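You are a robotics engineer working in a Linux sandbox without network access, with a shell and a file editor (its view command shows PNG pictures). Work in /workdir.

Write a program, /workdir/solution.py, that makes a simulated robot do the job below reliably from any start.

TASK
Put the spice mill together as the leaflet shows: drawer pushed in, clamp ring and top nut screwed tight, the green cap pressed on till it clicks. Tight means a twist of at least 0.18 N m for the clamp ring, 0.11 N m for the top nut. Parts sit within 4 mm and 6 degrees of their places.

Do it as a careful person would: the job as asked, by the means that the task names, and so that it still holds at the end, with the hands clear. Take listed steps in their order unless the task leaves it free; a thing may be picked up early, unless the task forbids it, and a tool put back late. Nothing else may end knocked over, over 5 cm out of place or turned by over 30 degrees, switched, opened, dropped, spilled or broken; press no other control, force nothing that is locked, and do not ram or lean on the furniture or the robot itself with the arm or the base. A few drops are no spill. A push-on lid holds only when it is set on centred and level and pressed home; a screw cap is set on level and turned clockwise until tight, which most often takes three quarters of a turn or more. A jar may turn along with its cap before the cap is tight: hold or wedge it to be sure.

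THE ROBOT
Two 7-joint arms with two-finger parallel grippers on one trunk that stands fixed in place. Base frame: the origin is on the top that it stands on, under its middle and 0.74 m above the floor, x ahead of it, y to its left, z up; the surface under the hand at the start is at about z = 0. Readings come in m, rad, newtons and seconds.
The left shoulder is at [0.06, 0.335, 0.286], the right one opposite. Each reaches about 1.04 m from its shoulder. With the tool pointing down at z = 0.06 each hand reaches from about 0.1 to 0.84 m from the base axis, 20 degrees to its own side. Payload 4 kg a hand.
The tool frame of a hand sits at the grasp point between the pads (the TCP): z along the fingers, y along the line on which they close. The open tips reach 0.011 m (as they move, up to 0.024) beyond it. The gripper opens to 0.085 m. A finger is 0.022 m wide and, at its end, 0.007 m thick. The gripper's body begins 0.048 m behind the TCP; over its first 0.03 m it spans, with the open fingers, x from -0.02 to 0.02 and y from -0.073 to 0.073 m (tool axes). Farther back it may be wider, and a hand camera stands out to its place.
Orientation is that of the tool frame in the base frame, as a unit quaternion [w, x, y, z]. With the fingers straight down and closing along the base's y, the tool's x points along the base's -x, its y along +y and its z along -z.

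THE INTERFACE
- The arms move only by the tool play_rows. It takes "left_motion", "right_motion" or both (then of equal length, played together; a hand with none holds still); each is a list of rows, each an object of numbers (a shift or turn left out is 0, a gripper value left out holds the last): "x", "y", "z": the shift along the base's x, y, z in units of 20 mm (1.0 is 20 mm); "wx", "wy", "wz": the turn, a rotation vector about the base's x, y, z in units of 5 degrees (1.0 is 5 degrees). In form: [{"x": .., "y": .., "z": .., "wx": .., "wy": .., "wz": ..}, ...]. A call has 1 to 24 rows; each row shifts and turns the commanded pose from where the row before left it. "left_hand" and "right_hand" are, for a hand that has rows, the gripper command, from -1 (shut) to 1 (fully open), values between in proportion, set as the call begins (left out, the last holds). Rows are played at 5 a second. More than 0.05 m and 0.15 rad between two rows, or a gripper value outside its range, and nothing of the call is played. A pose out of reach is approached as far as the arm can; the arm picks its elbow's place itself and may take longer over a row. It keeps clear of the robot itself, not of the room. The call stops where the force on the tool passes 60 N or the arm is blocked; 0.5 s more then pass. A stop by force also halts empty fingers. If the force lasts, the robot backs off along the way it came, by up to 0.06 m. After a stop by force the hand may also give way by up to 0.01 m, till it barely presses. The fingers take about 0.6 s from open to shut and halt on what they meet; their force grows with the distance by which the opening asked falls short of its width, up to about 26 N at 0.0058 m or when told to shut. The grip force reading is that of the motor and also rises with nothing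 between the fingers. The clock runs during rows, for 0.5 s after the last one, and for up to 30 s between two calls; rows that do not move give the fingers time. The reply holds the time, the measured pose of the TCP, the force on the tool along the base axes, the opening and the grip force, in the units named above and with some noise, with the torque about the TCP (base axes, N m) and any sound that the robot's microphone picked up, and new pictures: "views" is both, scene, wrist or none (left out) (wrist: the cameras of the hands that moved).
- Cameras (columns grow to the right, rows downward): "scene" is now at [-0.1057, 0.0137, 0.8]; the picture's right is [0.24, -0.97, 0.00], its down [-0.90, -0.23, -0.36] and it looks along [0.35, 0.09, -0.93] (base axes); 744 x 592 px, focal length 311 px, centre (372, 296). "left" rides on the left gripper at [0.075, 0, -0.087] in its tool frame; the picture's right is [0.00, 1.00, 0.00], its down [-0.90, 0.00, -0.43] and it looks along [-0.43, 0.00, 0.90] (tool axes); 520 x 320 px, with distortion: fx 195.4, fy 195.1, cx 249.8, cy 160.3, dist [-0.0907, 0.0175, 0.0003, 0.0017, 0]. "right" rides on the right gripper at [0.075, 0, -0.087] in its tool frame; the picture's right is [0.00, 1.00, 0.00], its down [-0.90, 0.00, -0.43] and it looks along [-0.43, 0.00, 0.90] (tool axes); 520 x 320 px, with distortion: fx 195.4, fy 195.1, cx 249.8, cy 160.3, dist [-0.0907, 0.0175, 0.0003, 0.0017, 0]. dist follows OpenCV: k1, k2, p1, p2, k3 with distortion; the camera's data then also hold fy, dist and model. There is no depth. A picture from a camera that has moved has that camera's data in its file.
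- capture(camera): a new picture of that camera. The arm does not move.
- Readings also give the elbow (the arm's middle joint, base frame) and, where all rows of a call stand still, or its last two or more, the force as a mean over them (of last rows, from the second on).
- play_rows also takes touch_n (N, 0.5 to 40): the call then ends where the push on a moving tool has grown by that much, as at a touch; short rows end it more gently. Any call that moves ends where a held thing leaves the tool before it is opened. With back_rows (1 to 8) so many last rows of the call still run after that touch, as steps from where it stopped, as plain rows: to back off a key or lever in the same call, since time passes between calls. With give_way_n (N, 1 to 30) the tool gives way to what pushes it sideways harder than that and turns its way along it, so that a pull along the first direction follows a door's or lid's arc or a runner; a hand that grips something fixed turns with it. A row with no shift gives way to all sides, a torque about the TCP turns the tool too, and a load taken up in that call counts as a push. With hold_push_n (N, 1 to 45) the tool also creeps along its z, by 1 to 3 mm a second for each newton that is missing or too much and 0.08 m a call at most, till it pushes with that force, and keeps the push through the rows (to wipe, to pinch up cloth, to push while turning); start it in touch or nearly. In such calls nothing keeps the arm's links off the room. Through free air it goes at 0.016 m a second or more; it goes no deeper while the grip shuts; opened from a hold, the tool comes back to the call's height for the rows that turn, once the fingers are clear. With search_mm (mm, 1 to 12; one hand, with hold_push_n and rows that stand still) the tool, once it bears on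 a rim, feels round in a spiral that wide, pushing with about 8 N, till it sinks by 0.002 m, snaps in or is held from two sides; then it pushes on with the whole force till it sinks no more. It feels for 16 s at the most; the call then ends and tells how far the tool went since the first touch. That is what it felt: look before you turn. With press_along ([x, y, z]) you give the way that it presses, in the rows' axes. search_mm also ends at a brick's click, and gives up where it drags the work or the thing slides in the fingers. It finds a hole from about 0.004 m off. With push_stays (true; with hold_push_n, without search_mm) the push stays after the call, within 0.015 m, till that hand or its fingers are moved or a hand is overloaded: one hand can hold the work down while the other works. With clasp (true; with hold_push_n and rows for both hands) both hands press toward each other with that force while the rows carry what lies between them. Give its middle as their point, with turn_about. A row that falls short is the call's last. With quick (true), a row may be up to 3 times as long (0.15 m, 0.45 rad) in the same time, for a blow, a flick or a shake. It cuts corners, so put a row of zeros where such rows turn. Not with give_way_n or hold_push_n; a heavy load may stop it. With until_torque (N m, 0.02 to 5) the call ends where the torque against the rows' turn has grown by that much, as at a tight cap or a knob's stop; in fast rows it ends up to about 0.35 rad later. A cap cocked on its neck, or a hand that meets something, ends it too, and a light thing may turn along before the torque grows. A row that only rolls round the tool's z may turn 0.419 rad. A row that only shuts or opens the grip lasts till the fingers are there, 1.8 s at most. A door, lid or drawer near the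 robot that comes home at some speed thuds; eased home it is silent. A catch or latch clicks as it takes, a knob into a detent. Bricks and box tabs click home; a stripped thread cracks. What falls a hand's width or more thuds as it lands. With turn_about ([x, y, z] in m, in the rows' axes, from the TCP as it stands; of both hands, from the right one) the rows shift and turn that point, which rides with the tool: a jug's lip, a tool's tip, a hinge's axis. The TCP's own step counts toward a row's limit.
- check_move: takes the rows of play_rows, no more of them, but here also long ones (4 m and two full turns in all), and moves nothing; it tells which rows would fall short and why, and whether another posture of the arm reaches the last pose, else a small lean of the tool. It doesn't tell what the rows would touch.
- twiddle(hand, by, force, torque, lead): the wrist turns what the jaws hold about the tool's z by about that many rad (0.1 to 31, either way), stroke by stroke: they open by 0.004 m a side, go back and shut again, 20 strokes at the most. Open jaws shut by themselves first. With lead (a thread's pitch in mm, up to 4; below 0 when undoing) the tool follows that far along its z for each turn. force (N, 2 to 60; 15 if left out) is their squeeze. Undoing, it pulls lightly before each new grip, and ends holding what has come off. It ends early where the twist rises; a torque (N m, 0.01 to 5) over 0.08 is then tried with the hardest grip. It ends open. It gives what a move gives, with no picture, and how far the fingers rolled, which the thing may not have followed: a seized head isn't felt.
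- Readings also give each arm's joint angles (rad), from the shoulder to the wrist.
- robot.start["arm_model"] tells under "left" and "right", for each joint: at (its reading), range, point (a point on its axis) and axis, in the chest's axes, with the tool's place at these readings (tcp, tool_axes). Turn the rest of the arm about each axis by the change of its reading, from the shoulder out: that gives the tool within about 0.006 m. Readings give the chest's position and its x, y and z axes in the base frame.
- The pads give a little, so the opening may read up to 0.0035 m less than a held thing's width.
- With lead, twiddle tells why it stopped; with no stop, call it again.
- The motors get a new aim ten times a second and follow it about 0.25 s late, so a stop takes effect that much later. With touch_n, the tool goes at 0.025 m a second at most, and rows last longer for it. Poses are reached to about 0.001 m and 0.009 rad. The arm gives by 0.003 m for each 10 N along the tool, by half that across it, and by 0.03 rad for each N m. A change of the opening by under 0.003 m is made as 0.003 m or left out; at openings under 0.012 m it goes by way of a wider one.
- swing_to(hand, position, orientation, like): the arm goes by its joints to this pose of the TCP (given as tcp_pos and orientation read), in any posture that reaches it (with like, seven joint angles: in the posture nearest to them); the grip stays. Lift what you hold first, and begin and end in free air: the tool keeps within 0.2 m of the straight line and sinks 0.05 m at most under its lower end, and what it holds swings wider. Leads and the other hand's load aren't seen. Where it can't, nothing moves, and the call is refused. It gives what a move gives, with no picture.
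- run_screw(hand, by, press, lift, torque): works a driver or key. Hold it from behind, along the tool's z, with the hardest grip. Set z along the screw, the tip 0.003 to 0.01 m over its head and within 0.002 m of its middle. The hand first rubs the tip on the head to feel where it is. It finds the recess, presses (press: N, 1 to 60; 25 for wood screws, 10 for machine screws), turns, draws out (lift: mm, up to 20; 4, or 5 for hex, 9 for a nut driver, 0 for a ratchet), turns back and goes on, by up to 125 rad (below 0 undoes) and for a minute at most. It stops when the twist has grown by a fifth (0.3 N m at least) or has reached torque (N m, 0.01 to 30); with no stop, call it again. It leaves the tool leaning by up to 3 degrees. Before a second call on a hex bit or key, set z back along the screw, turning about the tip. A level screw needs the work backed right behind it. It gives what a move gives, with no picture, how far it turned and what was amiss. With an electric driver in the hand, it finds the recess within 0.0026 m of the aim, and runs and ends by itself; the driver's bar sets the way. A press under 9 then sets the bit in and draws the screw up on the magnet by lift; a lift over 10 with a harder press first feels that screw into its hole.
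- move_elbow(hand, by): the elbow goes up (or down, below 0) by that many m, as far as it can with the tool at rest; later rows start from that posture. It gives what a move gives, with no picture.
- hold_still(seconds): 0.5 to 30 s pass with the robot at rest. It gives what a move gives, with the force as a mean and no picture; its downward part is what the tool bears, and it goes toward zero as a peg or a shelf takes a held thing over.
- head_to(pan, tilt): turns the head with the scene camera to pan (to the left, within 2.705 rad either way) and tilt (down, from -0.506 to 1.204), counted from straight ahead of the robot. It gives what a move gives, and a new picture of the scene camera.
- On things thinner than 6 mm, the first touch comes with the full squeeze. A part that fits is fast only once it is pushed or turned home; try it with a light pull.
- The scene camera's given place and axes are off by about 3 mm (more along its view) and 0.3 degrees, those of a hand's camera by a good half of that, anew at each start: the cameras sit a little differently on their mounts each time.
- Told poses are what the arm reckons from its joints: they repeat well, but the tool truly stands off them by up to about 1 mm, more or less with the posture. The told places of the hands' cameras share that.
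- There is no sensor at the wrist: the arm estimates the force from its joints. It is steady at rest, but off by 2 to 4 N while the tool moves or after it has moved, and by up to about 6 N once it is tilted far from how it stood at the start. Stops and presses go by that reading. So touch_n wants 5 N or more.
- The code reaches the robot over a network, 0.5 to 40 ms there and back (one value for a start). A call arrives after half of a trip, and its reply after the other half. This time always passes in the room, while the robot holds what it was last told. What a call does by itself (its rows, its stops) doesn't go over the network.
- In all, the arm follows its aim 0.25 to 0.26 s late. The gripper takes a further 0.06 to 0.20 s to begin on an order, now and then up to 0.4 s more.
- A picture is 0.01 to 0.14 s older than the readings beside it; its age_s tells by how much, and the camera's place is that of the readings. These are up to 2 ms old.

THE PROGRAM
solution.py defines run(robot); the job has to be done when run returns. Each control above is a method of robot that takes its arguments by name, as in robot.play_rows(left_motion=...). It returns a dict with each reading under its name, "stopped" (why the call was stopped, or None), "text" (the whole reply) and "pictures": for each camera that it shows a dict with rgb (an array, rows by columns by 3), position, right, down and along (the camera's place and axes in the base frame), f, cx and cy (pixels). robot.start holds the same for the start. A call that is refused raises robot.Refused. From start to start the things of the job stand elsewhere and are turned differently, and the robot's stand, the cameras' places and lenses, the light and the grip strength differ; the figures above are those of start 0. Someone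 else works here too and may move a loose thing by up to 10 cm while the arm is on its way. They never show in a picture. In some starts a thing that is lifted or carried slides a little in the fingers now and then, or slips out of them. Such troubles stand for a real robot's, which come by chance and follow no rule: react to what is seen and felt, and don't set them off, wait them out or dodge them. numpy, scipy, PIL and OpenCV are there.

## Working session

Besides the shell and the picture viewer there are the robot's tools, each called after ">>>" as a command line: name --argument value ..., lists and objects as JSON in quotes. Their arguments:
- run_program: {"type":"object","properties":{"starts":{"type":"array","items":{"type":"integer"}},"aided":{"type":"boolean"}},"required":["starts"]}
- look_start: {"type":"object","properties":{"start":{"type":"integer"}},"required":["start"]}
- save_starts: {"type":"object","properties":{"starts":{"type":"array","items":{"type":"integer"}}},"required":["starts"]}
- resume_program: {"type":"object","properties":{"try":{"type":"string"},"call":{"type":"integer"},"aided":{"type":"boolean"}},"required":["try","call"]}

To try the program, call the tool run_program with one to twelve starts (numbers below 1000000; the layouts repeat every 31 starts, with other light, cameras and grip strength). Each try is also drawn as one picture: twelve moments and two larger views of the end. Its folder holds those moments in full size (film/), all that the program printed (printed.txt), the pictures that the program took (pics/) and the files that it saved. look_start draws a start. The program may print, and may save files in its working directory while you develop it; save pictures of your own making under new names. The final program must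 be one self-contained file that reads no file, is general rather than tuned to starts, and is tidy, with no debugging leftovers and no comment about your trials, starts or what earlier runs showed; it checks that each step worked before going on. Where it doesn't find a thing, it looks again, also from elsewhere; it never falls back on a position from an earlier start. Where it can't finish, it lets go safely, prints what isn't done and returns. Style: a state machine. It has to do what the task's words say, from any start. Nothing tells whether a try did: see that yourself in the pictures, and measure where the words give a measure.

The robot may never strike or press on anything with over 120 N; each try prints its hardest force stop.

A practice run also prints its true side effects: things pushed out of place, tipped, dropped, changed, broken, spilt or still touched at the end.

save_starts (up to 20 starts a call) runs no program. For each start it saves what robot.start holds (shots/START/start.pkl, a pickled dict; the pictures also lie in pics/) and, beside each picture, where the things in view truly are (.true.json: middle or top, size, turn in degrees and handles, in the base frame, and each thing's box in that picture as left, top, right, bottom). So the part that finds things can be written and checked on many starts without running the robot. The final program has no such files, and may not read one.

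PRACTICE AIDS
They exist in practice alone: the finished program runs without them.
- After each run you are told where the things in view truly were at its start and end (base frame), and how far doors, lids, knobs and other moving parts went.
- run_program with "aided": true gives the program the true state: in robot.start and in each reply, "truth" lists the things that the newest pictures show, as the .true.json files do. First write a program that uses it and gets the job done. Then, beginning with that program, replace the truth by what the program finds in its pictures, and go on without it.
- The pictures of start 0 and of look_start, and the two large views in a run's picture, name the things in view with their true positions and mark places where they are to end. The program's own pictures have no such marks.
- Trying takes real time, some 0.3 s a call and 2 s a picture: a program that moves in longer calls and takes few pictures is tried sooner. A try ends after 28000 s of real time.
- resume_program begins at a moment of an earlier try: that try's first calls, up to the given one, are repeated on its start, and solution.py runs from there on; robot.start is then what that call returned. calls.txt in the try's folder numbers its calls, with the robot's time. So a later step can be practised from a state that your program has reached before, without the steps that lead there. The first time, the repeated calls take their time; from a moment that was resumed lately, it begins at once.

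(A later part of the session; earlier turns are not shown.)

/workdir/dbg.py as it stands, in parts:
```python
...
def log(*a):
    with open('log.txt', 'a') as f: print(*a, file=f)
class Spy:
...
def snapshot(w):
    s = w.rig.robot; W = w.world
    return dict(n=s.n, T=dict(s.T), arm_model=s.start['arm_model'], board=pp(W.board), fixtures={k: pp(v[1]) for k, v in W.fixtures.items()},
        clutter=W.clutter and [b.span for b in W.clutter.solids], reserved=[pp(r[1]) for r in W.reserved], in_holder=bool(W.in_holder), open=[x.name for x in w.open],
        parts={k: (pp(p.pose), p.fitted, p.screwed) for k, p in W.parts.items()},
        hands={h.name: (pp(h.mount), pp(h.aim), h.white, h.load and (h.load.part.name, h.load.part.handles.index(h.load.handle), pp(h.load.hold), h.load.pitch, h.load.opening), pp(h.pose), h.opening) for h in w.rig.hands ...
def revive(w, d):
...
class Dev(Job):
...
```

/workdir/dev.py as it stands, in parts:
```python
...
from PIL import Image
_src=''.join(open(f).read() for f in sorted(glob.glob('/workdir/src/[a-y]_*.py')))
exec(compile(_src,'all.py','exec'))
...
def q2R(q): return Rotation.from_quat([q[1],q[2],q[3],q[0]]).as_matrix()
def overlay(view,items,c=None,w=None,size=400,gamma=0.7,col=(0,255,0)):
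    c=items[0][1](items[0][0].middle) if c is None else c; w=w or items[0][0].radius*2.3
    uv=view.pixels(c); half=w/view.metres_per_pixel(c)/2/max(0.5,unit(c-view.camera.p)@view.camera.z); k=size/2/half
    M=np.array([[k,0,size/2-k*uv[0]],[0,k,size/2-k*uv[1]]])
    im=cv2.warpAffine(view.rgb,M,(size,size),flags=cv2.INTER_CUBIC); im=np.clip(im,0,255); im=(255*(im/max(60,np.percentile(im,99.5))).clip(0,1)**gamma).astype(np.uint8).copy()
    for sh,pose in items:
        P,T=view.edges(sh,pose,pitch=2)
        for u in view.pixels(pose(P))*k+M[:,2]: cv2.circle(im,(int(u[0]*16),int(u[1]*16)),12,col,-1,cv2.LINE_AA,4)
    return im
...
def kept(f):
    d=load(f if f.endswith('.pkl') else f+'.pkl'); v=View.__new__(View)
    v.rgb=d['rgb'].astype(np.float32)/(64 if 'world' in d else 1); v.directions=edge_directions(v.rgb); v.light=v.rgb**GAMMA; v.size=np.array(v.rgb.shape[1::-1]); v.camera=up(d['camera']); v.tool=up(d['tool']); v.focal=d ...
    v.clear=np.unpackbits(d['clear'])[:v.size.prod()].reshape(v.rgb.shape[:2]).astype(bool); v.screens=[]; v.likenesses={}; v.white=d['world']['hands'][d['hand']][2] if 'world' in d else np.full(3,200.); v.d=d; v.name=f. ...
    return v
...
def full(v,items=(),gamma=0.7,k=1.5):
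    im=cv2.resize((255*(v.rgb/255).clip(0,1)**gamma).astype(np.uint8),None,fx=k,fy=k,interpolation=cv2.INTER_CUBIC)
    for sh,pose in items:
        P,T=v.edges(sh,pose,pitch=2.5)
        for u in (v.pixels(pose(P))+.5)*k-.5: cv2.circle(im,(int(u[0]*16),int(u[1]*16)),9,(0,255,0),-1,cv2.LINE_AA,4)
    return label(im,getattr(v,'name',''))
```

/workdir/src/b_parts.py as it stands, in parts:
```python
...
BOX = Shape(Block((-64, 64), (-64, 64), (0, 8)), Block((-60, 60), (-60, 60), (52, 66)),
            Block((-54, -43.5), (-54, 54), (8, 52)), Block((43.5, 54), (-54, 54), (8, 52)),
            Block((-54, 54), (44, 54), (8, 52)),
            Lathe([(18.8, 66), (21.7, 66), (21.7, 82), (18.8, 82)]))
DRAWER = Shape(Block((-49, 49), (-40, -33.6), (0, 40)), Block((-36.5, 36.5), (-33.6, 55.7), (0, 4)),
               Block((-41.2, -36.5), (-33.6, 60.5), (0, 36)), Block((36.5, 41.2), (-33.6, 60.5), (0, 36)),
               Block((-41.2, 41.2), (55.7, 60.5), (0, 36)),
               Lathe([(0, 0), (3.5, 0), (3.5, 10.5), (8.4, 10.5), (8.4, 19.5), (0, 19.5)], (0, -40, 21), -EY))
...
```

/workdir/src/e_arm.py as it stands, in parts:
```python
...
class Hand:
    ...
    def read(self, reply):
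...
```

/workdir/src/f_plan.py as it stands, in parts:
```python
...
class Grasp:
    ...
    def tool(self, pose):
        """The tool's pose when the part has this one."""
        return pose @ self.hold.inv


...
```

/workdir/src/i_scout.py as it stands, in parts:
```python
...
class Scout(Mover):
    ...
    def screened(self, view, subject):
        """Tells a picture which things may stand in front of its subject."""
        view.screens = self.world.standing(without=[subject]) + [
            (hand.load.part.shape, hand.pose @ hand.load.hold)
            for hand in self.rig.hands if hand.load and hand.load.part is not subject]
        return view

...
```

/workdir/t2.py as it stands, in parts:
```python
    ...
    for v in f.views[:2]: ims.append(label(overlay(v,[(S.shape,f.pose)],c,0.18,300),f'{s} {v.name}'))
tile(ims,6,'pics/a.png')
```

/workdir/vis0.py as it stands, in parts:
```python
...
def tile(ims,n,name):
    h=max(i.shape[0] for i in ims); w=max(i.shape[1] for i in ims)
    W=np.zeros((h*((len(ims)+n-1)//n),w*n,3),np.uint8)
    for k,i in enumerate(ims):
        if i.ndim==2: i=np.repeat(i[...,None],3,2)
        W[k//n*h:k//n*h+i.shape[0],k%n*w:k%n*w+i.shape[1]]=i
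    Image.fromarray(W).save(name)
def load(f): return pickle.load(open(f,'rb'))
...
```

```bash
cd /workdir; awk '$1>=1 && $1<=90' runs/029_start2/joints.txt | sed 's/  */ /g' | cut -c1-110
```

```text
1 3.9 3 play l 13 [179.2 672.5 329.9] [-123 19 -70 93 18 81 142] [0.5 0.1 0.9] 0.085 
2 8.4 8 swin l 0 [180.2 672.8 330.2] [-73 8 -3 94 0 79 160] [ 0.1 -0.4 0.5] 0.085 
3 11.9 12 play r 14 [ 181.4 -673.1 329.7] [-106 12 -43 93 8 79 152] [ 0. -0.3 -0.8] 0.085 
4 14.6 14 swin r 0 [ 181. -673.3 330. ] [-72 8 -1 94 0 78 161] [ 0.1 0. -0.9] 0.085 
6 19.0 21 play l 5 [319.9 591.5 199.6] [-54 16 -10 109 3 55 132] [ 0.5 0. -0.2] 0.085 
7 19.7 23 play l 1 [319.9 591.4 199.5] [-54 16 -10 109 3 55 132] [ 1.3 -0.2 0.5] 0.085 
8 21.0 25 play l 3 [319.7 481. 199.7] [-44 8 -15 120 3 52 117] [ 0.7 -1.6 0.5] 0.085 
9 21.7 27 play l 1 [319.6 481.8 199.6] [-44 8 -15 120 3 52 118] [ 0.7 -1.5 0.5] 0.085 
10 23.0 29 play l 3 [319.1 371. 200.2] [-31 3 -23 126 2 52 97] [-0.2 -1.4 0.4] 0.085 
11 23.7 30 play l 1 [319.2 371.6 200. ] [-31 3 -23 126 2 52 97] [-0.2 -1.3 0.3] 0.085 
12 25.6 33 play l 3 [320. 262.3 200.2] [-16 5 -32 125 3 52 72] [ 1.2 0.2 -0.4] 0.085 
13 27.8 35 swin l 0 [319.6 263.1 200.2] [ 12 3 -2 125 0 52 76] [ 0.9 -0.3 0.1] 0.085 
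14 29.2 38 play l 1 [319.8 261.5 200.2] [ 12 3 -2 125 0 52 75] [ 0.5 -0.1 0.7] 0.085 
15 30.6 40 play l 3 [319.8 150.7 199.9] [ 25 10 -10 118 2 52 53] [-0.2 0.1 0.1] 0.085 
16 31.3 42 play l 1 [319.7 151.7 199.4] [ 25 10 -10 118 2 52 53] [ 0.3 0.6 -1. ] 0.085 
17 35.6 47 play l 15 [180.4 672.3 330.9] [-32 8 46 95 -6 79 168] [ 0.1 -0.7 -0.9] 0.085 
18 39.1 52 swin l 0 [179.5 673. 329.9] [-71 8 0 94 0 79 161] [ 0.9 -0.8 -0.9] 0.085 
19 41.4 54 play r 9 [ 319.9 -336.9 199.9] [-33 4 -33 126 3 51 89] [1.1 0.7 0.4] 0.085 
20 43.6 58 swin r 0 [ 320. -338.3 200.1] [ -9 2 -7 127 0 51 92] [1.2 0.8 0.2] 0.085 
21 44.3 60 play r 1 [ 319.9 -338.3 200. ] [ -9 2 -7 127 0 51 92] [1.1 0.8 0.2] 0.085 
22 46.2 62 play r 3 [ 321. -229. 199.6] [ 5 5 -17 124 2 51 67] [-0.1 -1.3 -1.2] 0.085 
23 47.7 64 play r 1 [ 319.6 -227.9 199.7] [ 5 5 -17 124 2 51 67] [-0.3 -1.1 -1.3] 0.085 
24 49.0 67 play r 3 [ 319.9 -117.4 199.9] [ 20 13 -23 115 7 54 44] [-0.1 0.9 -0.8] 0.085 
25 49.7 69 play r 1 [ 319.8 -118.1 200.2] [ 20 13 -23 115 7 53 44] [-0.3 0.8 -0.8] 0.085 
26 51.0 71 play r 3 [319.9 -7.6 200.1] [ 33 23 -24 101 11 58 28] [ 0. 0.6 -0.1] 0.085 
27 51.7 73 play r 1 [319.9 -7.5 200. ] [ 33 23 -24 101 11 58 28] [-0.2 0.4 -0.1] 0.085 
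28 53.0 75 play r 3 [319.9 102.4 199.6] [ 45 34 -23 83 14 66 20] [-0.3 -0.1 -0.8] 0.085 
29 53.7 78 play r 1 [320. 101.8 200. ] [ 45 34 -23 83 14 66 20] [-0.4 -0.1 -1.1] 0.085 
30 89.1 146 play r 24 [ 185.4 -642.4 324.4] [-38 4 33 100 -2 77 159] [-0.9 -1.1 -1.2] 0.085 
31 89.8 148 play r 1 [ 180.4 -673.2 330.3] [-41 8 35 95 -4 79 166] [-0.2 0.1 -0.1] 0.085 
32 91.9 150 swin r 0 [ 181.3 -672.8 329.8] [-67 8 4 94 -1 79 161] [-0.1 0.8 -0.8] 0.085 
33 96.7 156 play l 20 [277.7 74.2 223.5] [ 9 15 -49 111 13 59 17] [0.1 0.2 0.5] 0.085 
34 99.5 160 swin l 0 [277.2 74.8 224.1] [ 48 10 -2 113 0 58 30] [-0.2 0.6 -0.1] 0.085 
35 100.2 161 play l 1 [277.2 74.8 224. ] [ 48 10 -2 113 0 58 30] [-0.2 0.6 -0.1] 0.085 
36 102.9 164 play l 6 [171.7 142.5 154.5] [ 49 3 -10 138 1 40 59] [ 1. -1. 0.3] 0.085 
37 103.7 166 play l 1 [171.7 142.6 154.7] [ 49 3 -10 138 1 40 59] [ 0.7 -0.6 0.9] 0.085 
38 109.3 172 play l 22 [180.1 672.7 330.4] [-16 12 68 95 -11 80 175] [ 0.3 -1.4 -0.5] 0.085 
39 113.0 175 swin l 0 [179.6 673.1 329.7] [-70 8 2 94 0 79 161] [ 0.1 -0.5 1.5] 0.085 
40 118.3 180 play r 24 [334.5 82.9 173. ] [ 32 39 -43 87 28 65 78] [-0.4 0.3 -0.8] 0.085 
41 119.5 181 play r 3 [354.6 177.2 154.4] [ 42 51 -38 66 30 73 76] [-0.5 0.2 0.4] 0.085 
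42 121.8 183 swin r 0 [354.5 177.2 155.3] [59 45 -2 67 2 68 94] [ 0. -0.8 -1.2] 0.085 
43 122.5 184 play r 1 [354.5 177. 154.8] [58 45 -2 67 2 68 94] [-0.2 -1. -1.1] 0.085 
44 128.2 188 play r 24 [ 200.1 -579. 310.9] [ -8 -5 49 109 4 74 149] [-0.6 -0.5 -0.1] 0.085 
45 129.4 190 play r 3 [ 181.3 -673.6 330.5] [-22 11 59 95 -9 80 172] [ 0.2 0.1 -0.5] 0.085 
46 132.7 192 swin r 0 [ 180.8 -673.5 330.5] [-68 8 4 94 0 79 161] [-0.4 -0.3 -0.4] 0.085 
47 138.3 199 play l 24 [277. 33.5 171.2] [ 37 39 -41 94 30 83 5] [ 0. -0.5 1.4] 0.085 
48 139.0 200 play l 1 [280.1 7.1 164.9] [ 41 43 -39 88 30 85 1] [ 0.3 -0.9 0.8] 0.085 
49 141.7 204 swin l 0 [280.3 6.8 166.1] [66 36 4 89 9 78 23] [ 0.5 -0.5 0.2] 0.085 
50 142.4 206 play l 1 [280.4 7. 165.9] [66 36 4 89 9 78 23] [ 0.6 -0.7 0.3] 0.085 
51 145.3 210 play l 11 [336.9 72.4 165.5] [ 44 34 18 95 -22 77 -9] [-0.5 0.1 1.6] 0.085 
52 146.0 212 play l 1 [336.8 72.4 165.5] [ 44 34 18 94 -21 77 -9] [-0.6 0.1 1.6] 0.085 
53 152.2 222 play l 18 [278.6 62.6 147.6] [ 41 19 -12 119 6 43 92] [ 1. -0.7 1.1] 0.0593 
54 154.5 226 play l 9 [279. 63.3 103. ] [ 42 24 -11 122 8 34 90] [ 0. -0.2 2.6] 0.0593 
55 156.1 230 play l 1 [278.7 63.6 103. ] [ 42 24 -11 122 8 35 89] [0.3 2.5 2.8] 0.0445 
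56 157.2 234 play l 3 [278.9 63.4 138.6] [ 41 20 -12 119 6 41 91] [ 0.8 -1. -4.5] 0.0441 
57 160.4 241 play l 13 [320.3 1.6 123.5] [ 61 28 14 108 -9 45 3] [ 0. -0.7 -5.2] 0.0441 
58 162.8 246 play l 8 [320.1 2.5 104.6] [ 61 30 13 109 -10 42 3] [ 0. -1.7 -3.7] 0.0441 stopped in row 8 (left
59 163.7 248 play l 1 [321. 1.8 105.2] [ 61 30 13 109 -10 42 3] [-0.6 -0.3 1. ] 0.0589 
60 165.0 250 play l 4 [320.4 2.2 150.1] [ 61 26 14 106 -8 50 2] [0.3 0.5 0.8] 0.0589 
61 168.1 253 play l 13 [320.6 2. 163.2] [ 80 28 41 106 -22 55 -88] [-0.7 0.8 1. ] 0.0846 
62 170.6 256 swin l 0 [320.8 3.8 162.1] [ 52 24 1 105 -1 51 -109] [ 0.7 -0.9 0.4] 0.0846 
63 171.3 258 play l 1 [320.8 3.7 161.9] [ 52 24 1 105 -1 51 -109] [ 0.8 -1. 0.4] 0.0846 
64 174.7 262 play l 14 [320.7 3.1 162.2] [ 33 27 -26 104 15 52 -14] [-0.3 -0.8 0.2] 0.0846 
65 175.4 264 play l 1 [320.8 3. 162.2] [ 33 27 -26 104 15 52 -14] [-0.2 -0.8 0.3] 0.0846 
66 178.8 268 play l 14 [320.5 4. 162.1] [ 15 36 -56 104 35 59 77] [0.2 0.5 0.7] 0.0846 
67 182.1 271 swin l 0 [321. 4. 161.9] [ 52 24 1 105 0 51 110] [ 0.3 -0.1 1. ] 0.0846 
68 182.8 273 play l 1 [320.9 3.9 161.9] [ 52 24 1 105 0 51 110] [ 0.3 -0.1 1. ] 0.0846 
69 188.4 280 play l 21 [180.6 672.8 329.7] [-18 12 65 96 -11 80 174] [1.1 0.8 1.1] 0.0846 
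70 191.9 284 swin l 0 [180.5 671.8 330. ] [-68 7 3 94 -1 78 161] [-0.1 -1.2 -0.2] 0.0846 
71 196.8 291 play r 21 [319.6 2.5 162.3] [ 23 32 -43 103 26 56 86] [-0.7 -0.3 -0.2] 0.085 
72 199.4 294 swin r 0 [319.9 2.9 161.9] [ 52 25 1 103 0 52 111] [-1.4 -0.4 -1.1] 0.085 
73 200.1 296 play r 1 [320.2 3.1 162. ] [ 52 25 1 103 0 52 111] [-1.4 -0.4 -1. ] 0.085 
74 203.5 300 play r 14 [320.6 2.9 161.8] [ 72 26 28 105 -15 53 15] [-0.6 0.3 0.1] 0.085 
75 204.2 303 play r 1 [320.4 2.5 161.7] [ 72 26 28 105 -15 53 15] [-0.8 0.3 0.2] 0.085 
76 207.6 306 play r 14 [319.6 2.9 161.9] [ 90 34 57 105 -32 60 -78] [-1.1 0.5 -0.4] 0.085 
77 210.8 310 swin r 0 [320.5 2.6 162.7] [ 52 25 1 104 0 52 -109] [-1.2 -0.3 -0.2] 0.085 
78 211.6 312 play r 1 [320.5 2.6 162.5] [ 52 25 1 104 0 52 -109] [-1.2 -0.3 -0.4] 0.085 
79 217.1 322 play r 24 [ 195.4 -597.8 310.6] [-13 -2 50 107 1 74 130] [-0.9 0.4 -0.1] 0.085 
80 218.4 325 play r 3 [ 180.6 -673.6 328.8] [-33 9 45 95 -7 79 169] [-0.5 0.4 -0.3] 0.085 
81 221.0 329 swin r 0 [ 181.2 -673. 329.9] [-67 8 4 94 0 78 161] [-0.5 0.1 0.4] 0.085 
82 223.7 333 play l 7 [303. 487.2 165.1] [-46 10 -15 126 4 44 93] [0.3 0. 1.6] 0.0846 
83 225.1 335 play l 1 [303. 486.2 164.9] [-46 10 -15 126 4 44 93] [-0.1 -0.4 0.5] 0.0846 
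84 232.1 347 play l 19 [312.3 434.8 164.8] [-19 8 5 129 -1 43 -62] [-0.3 -0.6 0.4] 0.0846 
85 232.8 351 play l 1 [312.4 435.1 164.9] [-19 8 5 129 -1 43 -62] [-0.3 -0.6 0.5] 0.0846 
86 240.9 365 play l 13 [303.9 426.3 112.5] [-32 15 -13 135 7 30 31] [-0.6 -1.3 0. ] 0.0199 
87 243.2 368 play l 9 [302.9 425.8 67.5] [-29 23 -9 139 11 19 27] [-0.2 0.1 1.7] 0.0199 
88 244.3 371 play l 1 [303.5 425.7 67.7] [-29 23 -9 138 11 19 27] [ 1.2 -0.7 1.5] 0.0066 
89 245.1 374 play l 1 [303.5 425.7 67.7] [-29 23 -9 138 11 19 27] [ 1. -0.6 1.4] 0.0066 
90 246.3 377 play l 3 [303.1 425.2 102.5] [-34 17 -15 136 9 28 28] [ 0.4 0.4 -1.3] 0.0066 
```

```bash
cd /workdir; cat > rv.py <<'E'
"""offline replay of a kept view: w,v,hand = replay(run, n)"""
import glob,pickle,json,sys,time,os
from PIL import Image
_d=open('/workdir/dbg.py').read().replace("open('log.txt', 'a')","open('/dev/stdout', 'a')")
exec(compile(''.join(open(f).read() for f in sorted(glob.glob('/workdir/src/[a-y]_*.py')))+_d,'all.py','exec'))
from vis0 import tile,load
_s=open('/workdir/dev.py').read(); exec(_s[_s.index('def overlay'):])
class Fake:
    Refused=KeyError
    def __init__(s): s.start=load('/workdir/shots/0/start.pkl')
def rundir(r): return glob.glob('/workdir/runs/%s*'%r)[0]
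def world(d):
    f=Fake(); f.start['arm_model']=d['arm_model']; s=Spy(f); s.T=d['T']; s.n=d['n']; w=Dev(s); revive(w,d); return w
def replay(r,n):
    v=kept('%s/v%03d'%(rundir(r),n)); w=world(v.d['world']); return w,v,getattr(w.rig,v.d['hand'])
def marked(r,n): return world(load(glob.glob('%s/mark_%03d_*'%(rundir(r),n))[0]))
def views(r): return sorted(int(f[-7:-4]) for f in glob.glob(rundir(r)+'/v*.pkl'))
E
cat > t5.py <<'E'
from rv import *
ims=[]
for n in (141,144,146,245,355):
    w,v,h=replay('029_start8',n); d=w.world.parts['drawer']; pose=v.tool@h.load.hold if h.load else d.pose
    ims.append(full(v,[(DRAWER,pose)],k=1.3))
w,v,h=replay('029_start8',448); w.screened(v,w.world.box); ims.append(full(v,[(BOX,w.world.box.pose)],k=1.3))
tile(ims,2,'pics/a.png')
E
python3 t5.py
```

```text
(no output)
```

View /workdir/pics/a.png

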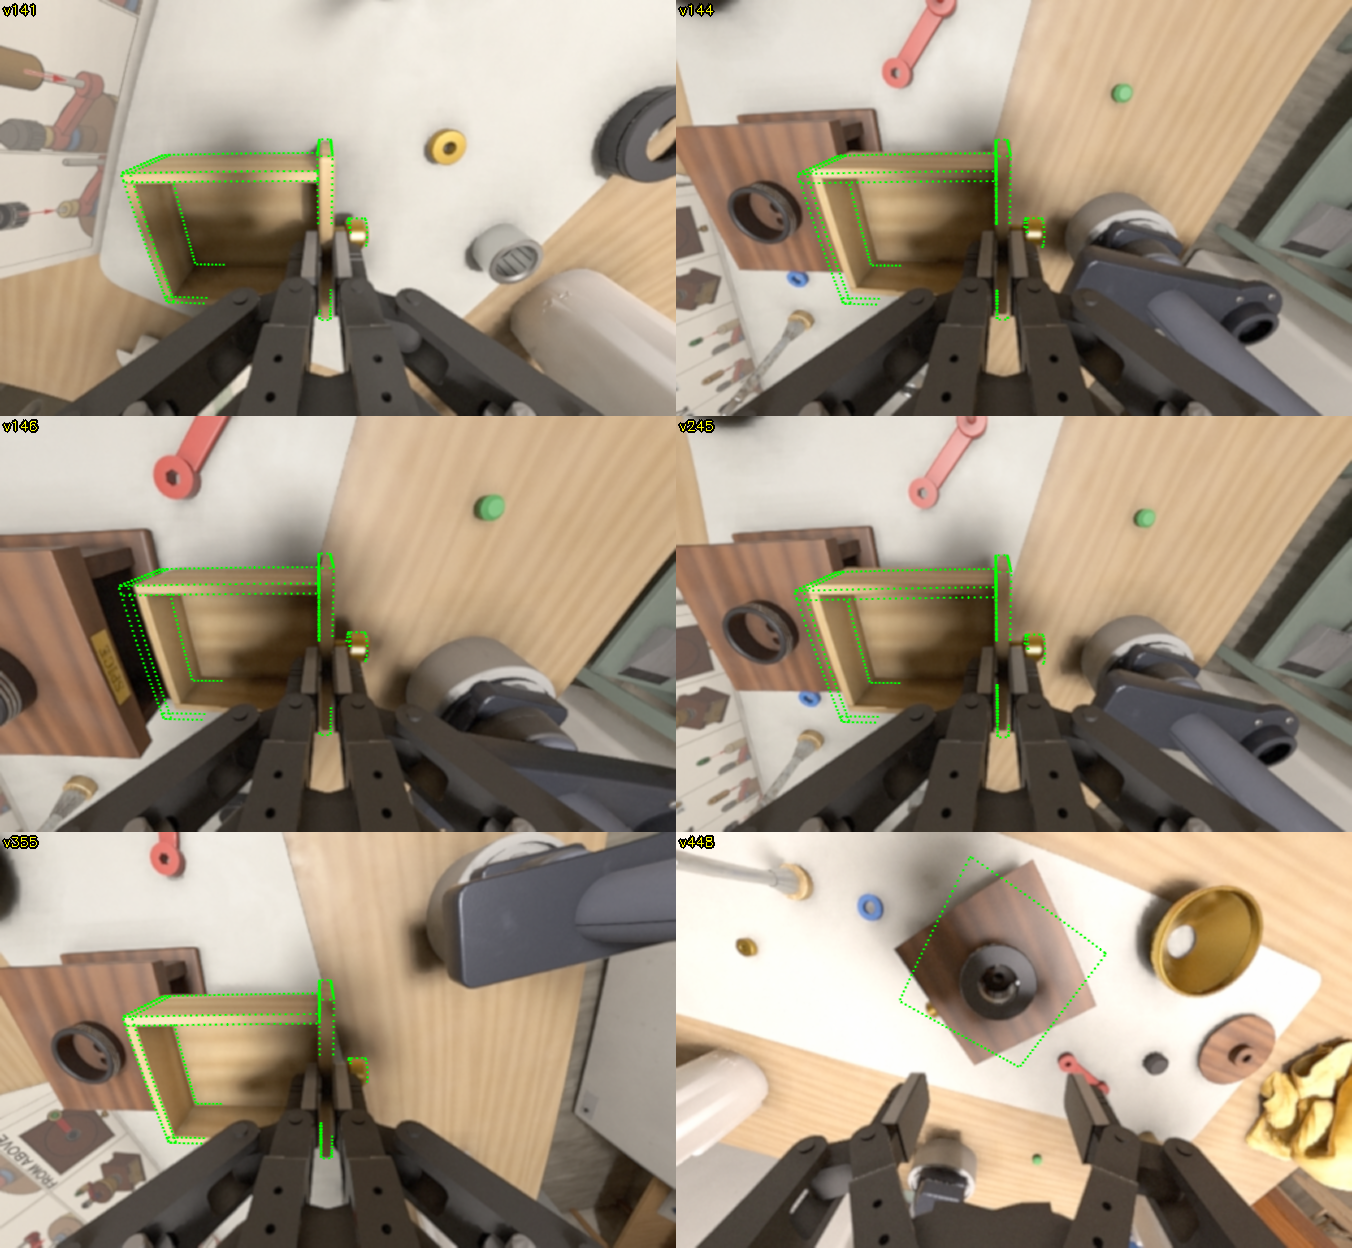

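```bash
cd /workdir; ls; wc -l src/*; cat mk; cat dbg.py
```

```text
bak
both
dbg.py
dev.py
dv1.py
ex.py
ex1.py
ex2.py
ex3.py
ex4.py
ex5.py
ex6.py
exlib.py
fake.py
fitdim.py
kin0.py
lib0.py
mk
pics
runs
rv.py
shots
show.py
solution.py
src
start0
sub.py
sv.py
t.py
t2.py
t3.py
t4.py
t5.py
tab.py
v1.py
vis0.py
   251 src/a_geom.py
   118 src/b_parts.py
   232 src/c_view.py
   207 src/e_arm.py
   420 src/f_plan.py
   223 src/g_find.py
    57 src/h_move.py
   241 src/i_scout.py
   406 src/j_fit.py
   123 src/k_job.py
  2278 total
#!/bin/sh
# mk            -> clean final program;  mk dev "python lines" -> with logging
cd /workdir
if [ "$1" = dev ]; then (cat src/[a-y]_*.py dbg.py; echo "$2") > solution.py; else cat src/[a-y]_*.py > solution.py; fi
python3 -c "import ast;ast.parse(open('solution.py').read())"; python3 -m pyflakes solution.py 2>/dev/null | head


# ---- development only ----
import pickle, time, os, re, traceback
np.set_printoptions(precision=1, suppress=True, linewidth=200)
NAMES = {'box': 'spice mill box', 'drawer': 'mill drawer', 'spindle': 'mill spindle', 'hopper': 'mill hopper', 'lid': 'hopper lid', 'crank': 'mill crank', 'knob': 'crank knob', 'cap': 'knob cap'}
def save(name, obj): pickle.dump(obj, open(name + '.pkl', 'wb'))
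def pp(p): return None if p is None else (p.p, p.R)
def up(t): return None if t is None else Pose(*t)
def log(*a):
    with open('log.txt', 'a') as f: print(*a, file=f)
class Spy:
    def __init__(self, robot):
        self.r = robot; self.n = 0; self.t0 = time.time(); self.T = {}; self.Refused = robot.Refused; self.start = dict(robot.start); self.note(robot.start); self.last = robot.start
    def note(self, o):
        for t in o.get('truth') or []: self.T[t['name']] = t
    def __getattr__(self, k):
        def f(**a):
            o = getattr(self.r, k)(**a); self.n += 1; self.note(o); self.last = o
            with open('joints.txt', 'a') as out:
                for h in ('left', 'right'):
                    if h + '_motion' in a or a.get('hand') == h:
                        print(self.n, o['time'], int(time.time() - self.t0), k[:4], h[0], len(a.get(h + '_motion', ())), np.array(o[h + '_tcp_pos']) * 1e3, np.round(np.degrees(o[h + '_joint angles'])).astype(int), np.array(o[h + '_contact_force']), o[h + '_opening'], self.said()[:150], file=out)
            s = self.said()
            if s and 'as much as was asked' not in s and k != 'head_to' or 'heard' in s: log('  #%d said:' % self.n, s[:200])
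            return o
        return f
    def truth(self, name): return self.T.get(NAMES.get(name, name))
    def said(self):
        return ' | '.join(l for l in self.last['text'].splitlines() if not re.match(r'(left|right)_|(left|right) joints allow|chest|head pan|time:|truth|picture', l))[:600]
def snapshot(w):
    s = w.rig.robot; W = w.world
    return dict(n=s.n, T=dict(s.T), arm_model=s.start['arm_model'], board=pp(W.board), fixtures={k: pp(v[1]) for k, v in W.fixtures.items()},
        clutter=W.clutter and [b.span for b in W.clutter.solids], reserved=[pp(r[1]) for r in W.reserved], in_holder=bool(W.in_holder), open=[x.name for x in w.open],
        parts={k: (pp(p.pose), p.fitted, p.screwed) for k, p in W.parts.items()},
        hands={h.name: (pp(h.mount), pp(h.aim), h.white, h.load and (h.load.part.name, h.load.part.handles.index(h.load.handle), pp(h.load.hold), h.load.pitch, h.load.opening), pp(h.pose), h.opening) for h in w.rig.hands})
def revive(w, d):
    W = w.world; W.board = up(d['board'])
    for k, v in d['fixtures'].items(): W.fixtures[k] = ({'leaflet': LEAFLET, 'holder': HOLDER}.get(k, POST), up(v))
    W.clutter = d['clutter'] and Shape(*[Block(*(s / MM)) for s in d['clutter']]); W.reserved = list(zip((MILL_ROOM, DRAWER_ROOM), map(up, d['reserved']))); W.in_holder = W.parts['spindle'] if d['in_holder'] else None
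    for k, (p, f, sc) in d['parts'].items(): W.parts[k].pose = up(p); W.parts[k].fitted = f; W.parts[k].screwed = sc
    for h in w.rig.hands:
        m, a, h.white, l, pose, h.opening = d['hands'][h.name]; h.mount = up(m); h.aim = up(a); h.pose = up(pose); h.load = None
        if l: p = W.parts[l[0]]; h.load = Grasp(p, p.handles[l[1]], h, up(l[2]), l[3], l[4])
    w.open = [State[x] for x in d['open']]
def resumed(robot, path):
    d = pickle.load(open(path, 'rb')); s = Spy(robot); s.start['arm_model'] = d['arm_model']; s.n = d['n']; s.T = {**d['T'], **s.T}
    w = Dev(s); revive(w, d); return w
class Dev(Job):
    stop_at = None; skip = ()
    def __init__(w, robot):
        Job.__init__(w, robot); w.s = robot; look = w.rig.look; w.depth = 0
        def kept(hand):
            v = look(hand); v.n = w.s.n
            save('v%03d' % w.s.n, dict(rgb=np.clip(v.rgb * 64, 0, 65535).astype(np.uint16), camera=pp(v.camera), tool=pp(v.tool), focal=v.focal, centre=v.centre, dist=v.dist, clear=np.packbits(v.clear), hand=hand.name, world=snapshot(w)))
            return v
        w.rig.look = kept
    def err(w, part, pose=None):
        t = w.s.truth(part.name); pose = pose or part.pose
        if pose is None: return 'LOST'
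        own = 'at %s tilt %d' % (np.round(pose(part.shape.middle) * 1e3).astype(int), round(pose.tilt))
        if not t: return own
        return own + '/%d err %s%s' % (t['tilt'], (pose(part.shape.middle) - t['centre']) * 1e3, '' if part.round else ' yaw %.1f' % wrap(pose.yaw - t['yaw']))
    def say(w, *a): log('  #%d t%d' % (w.s.n, w.rig.reply['time']), *a)
    def next_state(w, state):
        if state.name == w.stop_at: return State.DONE
        if state.name in w.skip:
            h = next(h for h in w.rig.hands if h.load); g = w.settle(h); g.part.pose = g.part.pose.shifted(0.006 * EZ); w.leave(h, g.part, g.opening); w.open.remove(state); return w.open[0]
        save('mark_%03d_%s' % (w.s.n, state.name), snapshot(w)); log('STATE', state.name, 'call', w.s.n, 't', w.rig.reply['time'], 'real', int(time.time() - w.s.t0))
        n = sum(w.mishaps.values()); nxt = Job.next_state(w, state)
        if sum(w.mishaps.values()) > n: log('MISHAP in', state.name, 'call', w.s.n)
        return nxt
    def survey(w, *a):
        Job.survey(w, *a)
        for p in w.world.parts.values():
            if not p.fitted: log('    ', p.name, w.err(p))
    def inspect(w, p):
        FITS.clear()
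        try: Job.inspect(w, p)
        finally: w.say('inspect', p.name, w.err(p), 'q', ' '.join(FITS))
    def find_front(w): Job.find_front(w); w.say('front', w.err(w.world.box))
    def calibrate(w, h): Job.calibrate(w, h); w.say('calib', h.name, (h.mount.p - MOUNT.p) * 1e3, w.err(w.world.box))
    def close_on(w, g):
        r = Job.close_on(w, g); w.say('close_on', g.part.name, g.hand.name, 'pitch', g.pitch, 'open %.0f' % (g.opening * 1e3), 'now %.1f' % (g.hand.opening * 1e3), r); return r
    def set_down(w, h, goal):
        p = h.load.part; Job.set_down(w, h, goal); w.say('set_down', p.name, np.round(p.middle * 1e3), 'tilt %d' % p.pose.tilt)
    def see_hold(w, g, v, *a):
        m = g.part.shape.middle; b = g.hold; FITS.clear(); r = Job.see_hold(w, g, v, *a)
        w.say('hold', g.part.name, 'change', (g.hold(m) - b(m)) * 1e3, np.degrees(turn_between(b.R, g.hold.R)), FITS, w.err(g.part, v.tool @ g.hold)); return r
    def see_mill(w, v):
        b = w.world.box.pose; FITS.clear(); r = Job.see_mill(w, v); w.say('mill', r, FITS, 'moved', (w.world.box.pose.p - b.p)[:2] * 1e3, w.err(w.world.box)); return r
    def see_fitted(w, v, p, *a):
        FITS.clear(); r = Job.see_fitted(w, v, p, *a); w.say('seated', p.name, r, FITS, w.err(p)); return r
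    def feel_in(w, h, goal, *a):
        r = Job.feel_in(w, h, goal, *a); w.say('feel_in', r, goal.inv(h.pose.p) * [1e3, 1e3, -1e3], 'F', h.force); return r
    def peck(w, h, seat, *a):
        n = w.s.n; z = h.pose.p[2] - seat.p[2]; r = Job.peck(w, h, seat, *a); w.say('peck', r, 'at %.1f' % (z * 1e3), 'x', w.s.n - n, seat.inv(h.pose.p)[:2] * 1e3); return r
FITS = []
def _spy():
    global find_shape
    fs, best, init = find_shape, Search.best, Mishap.__init__
    def find_shape(*a, **k): f = fs(*a, **k); FITS.append('%.2f/%d' % (f.support, f.samples)); return f
    def b(self, spots): f = best(self, spots); FITS.append('%.2f(t%d)' % (f.support, f.pose.tilt if f.pose else -1)); return f
    Search.best = b
    def i(self, *a): init(self, *a); log('  RAISE', *a)
    Mishap.__init__ = i
_spy()
def run(robot):
    w = Dev(Spy(robot)); w.stop_at = STOP; w.skip = SKIP; go(w)
def go(w):
    state = w.open[0]
    while state not in (State.DONE, State.FAILED): state = w.next_state(state)
    if state is State.FAILED: w.give_up()
    log('END', state.name, w.doubts, 't', w.rig.reply['time'], 'real', int(time.time() - w.s.t0)); print(state.name, w.doubts)
STOP = None; SKIP = ()
```

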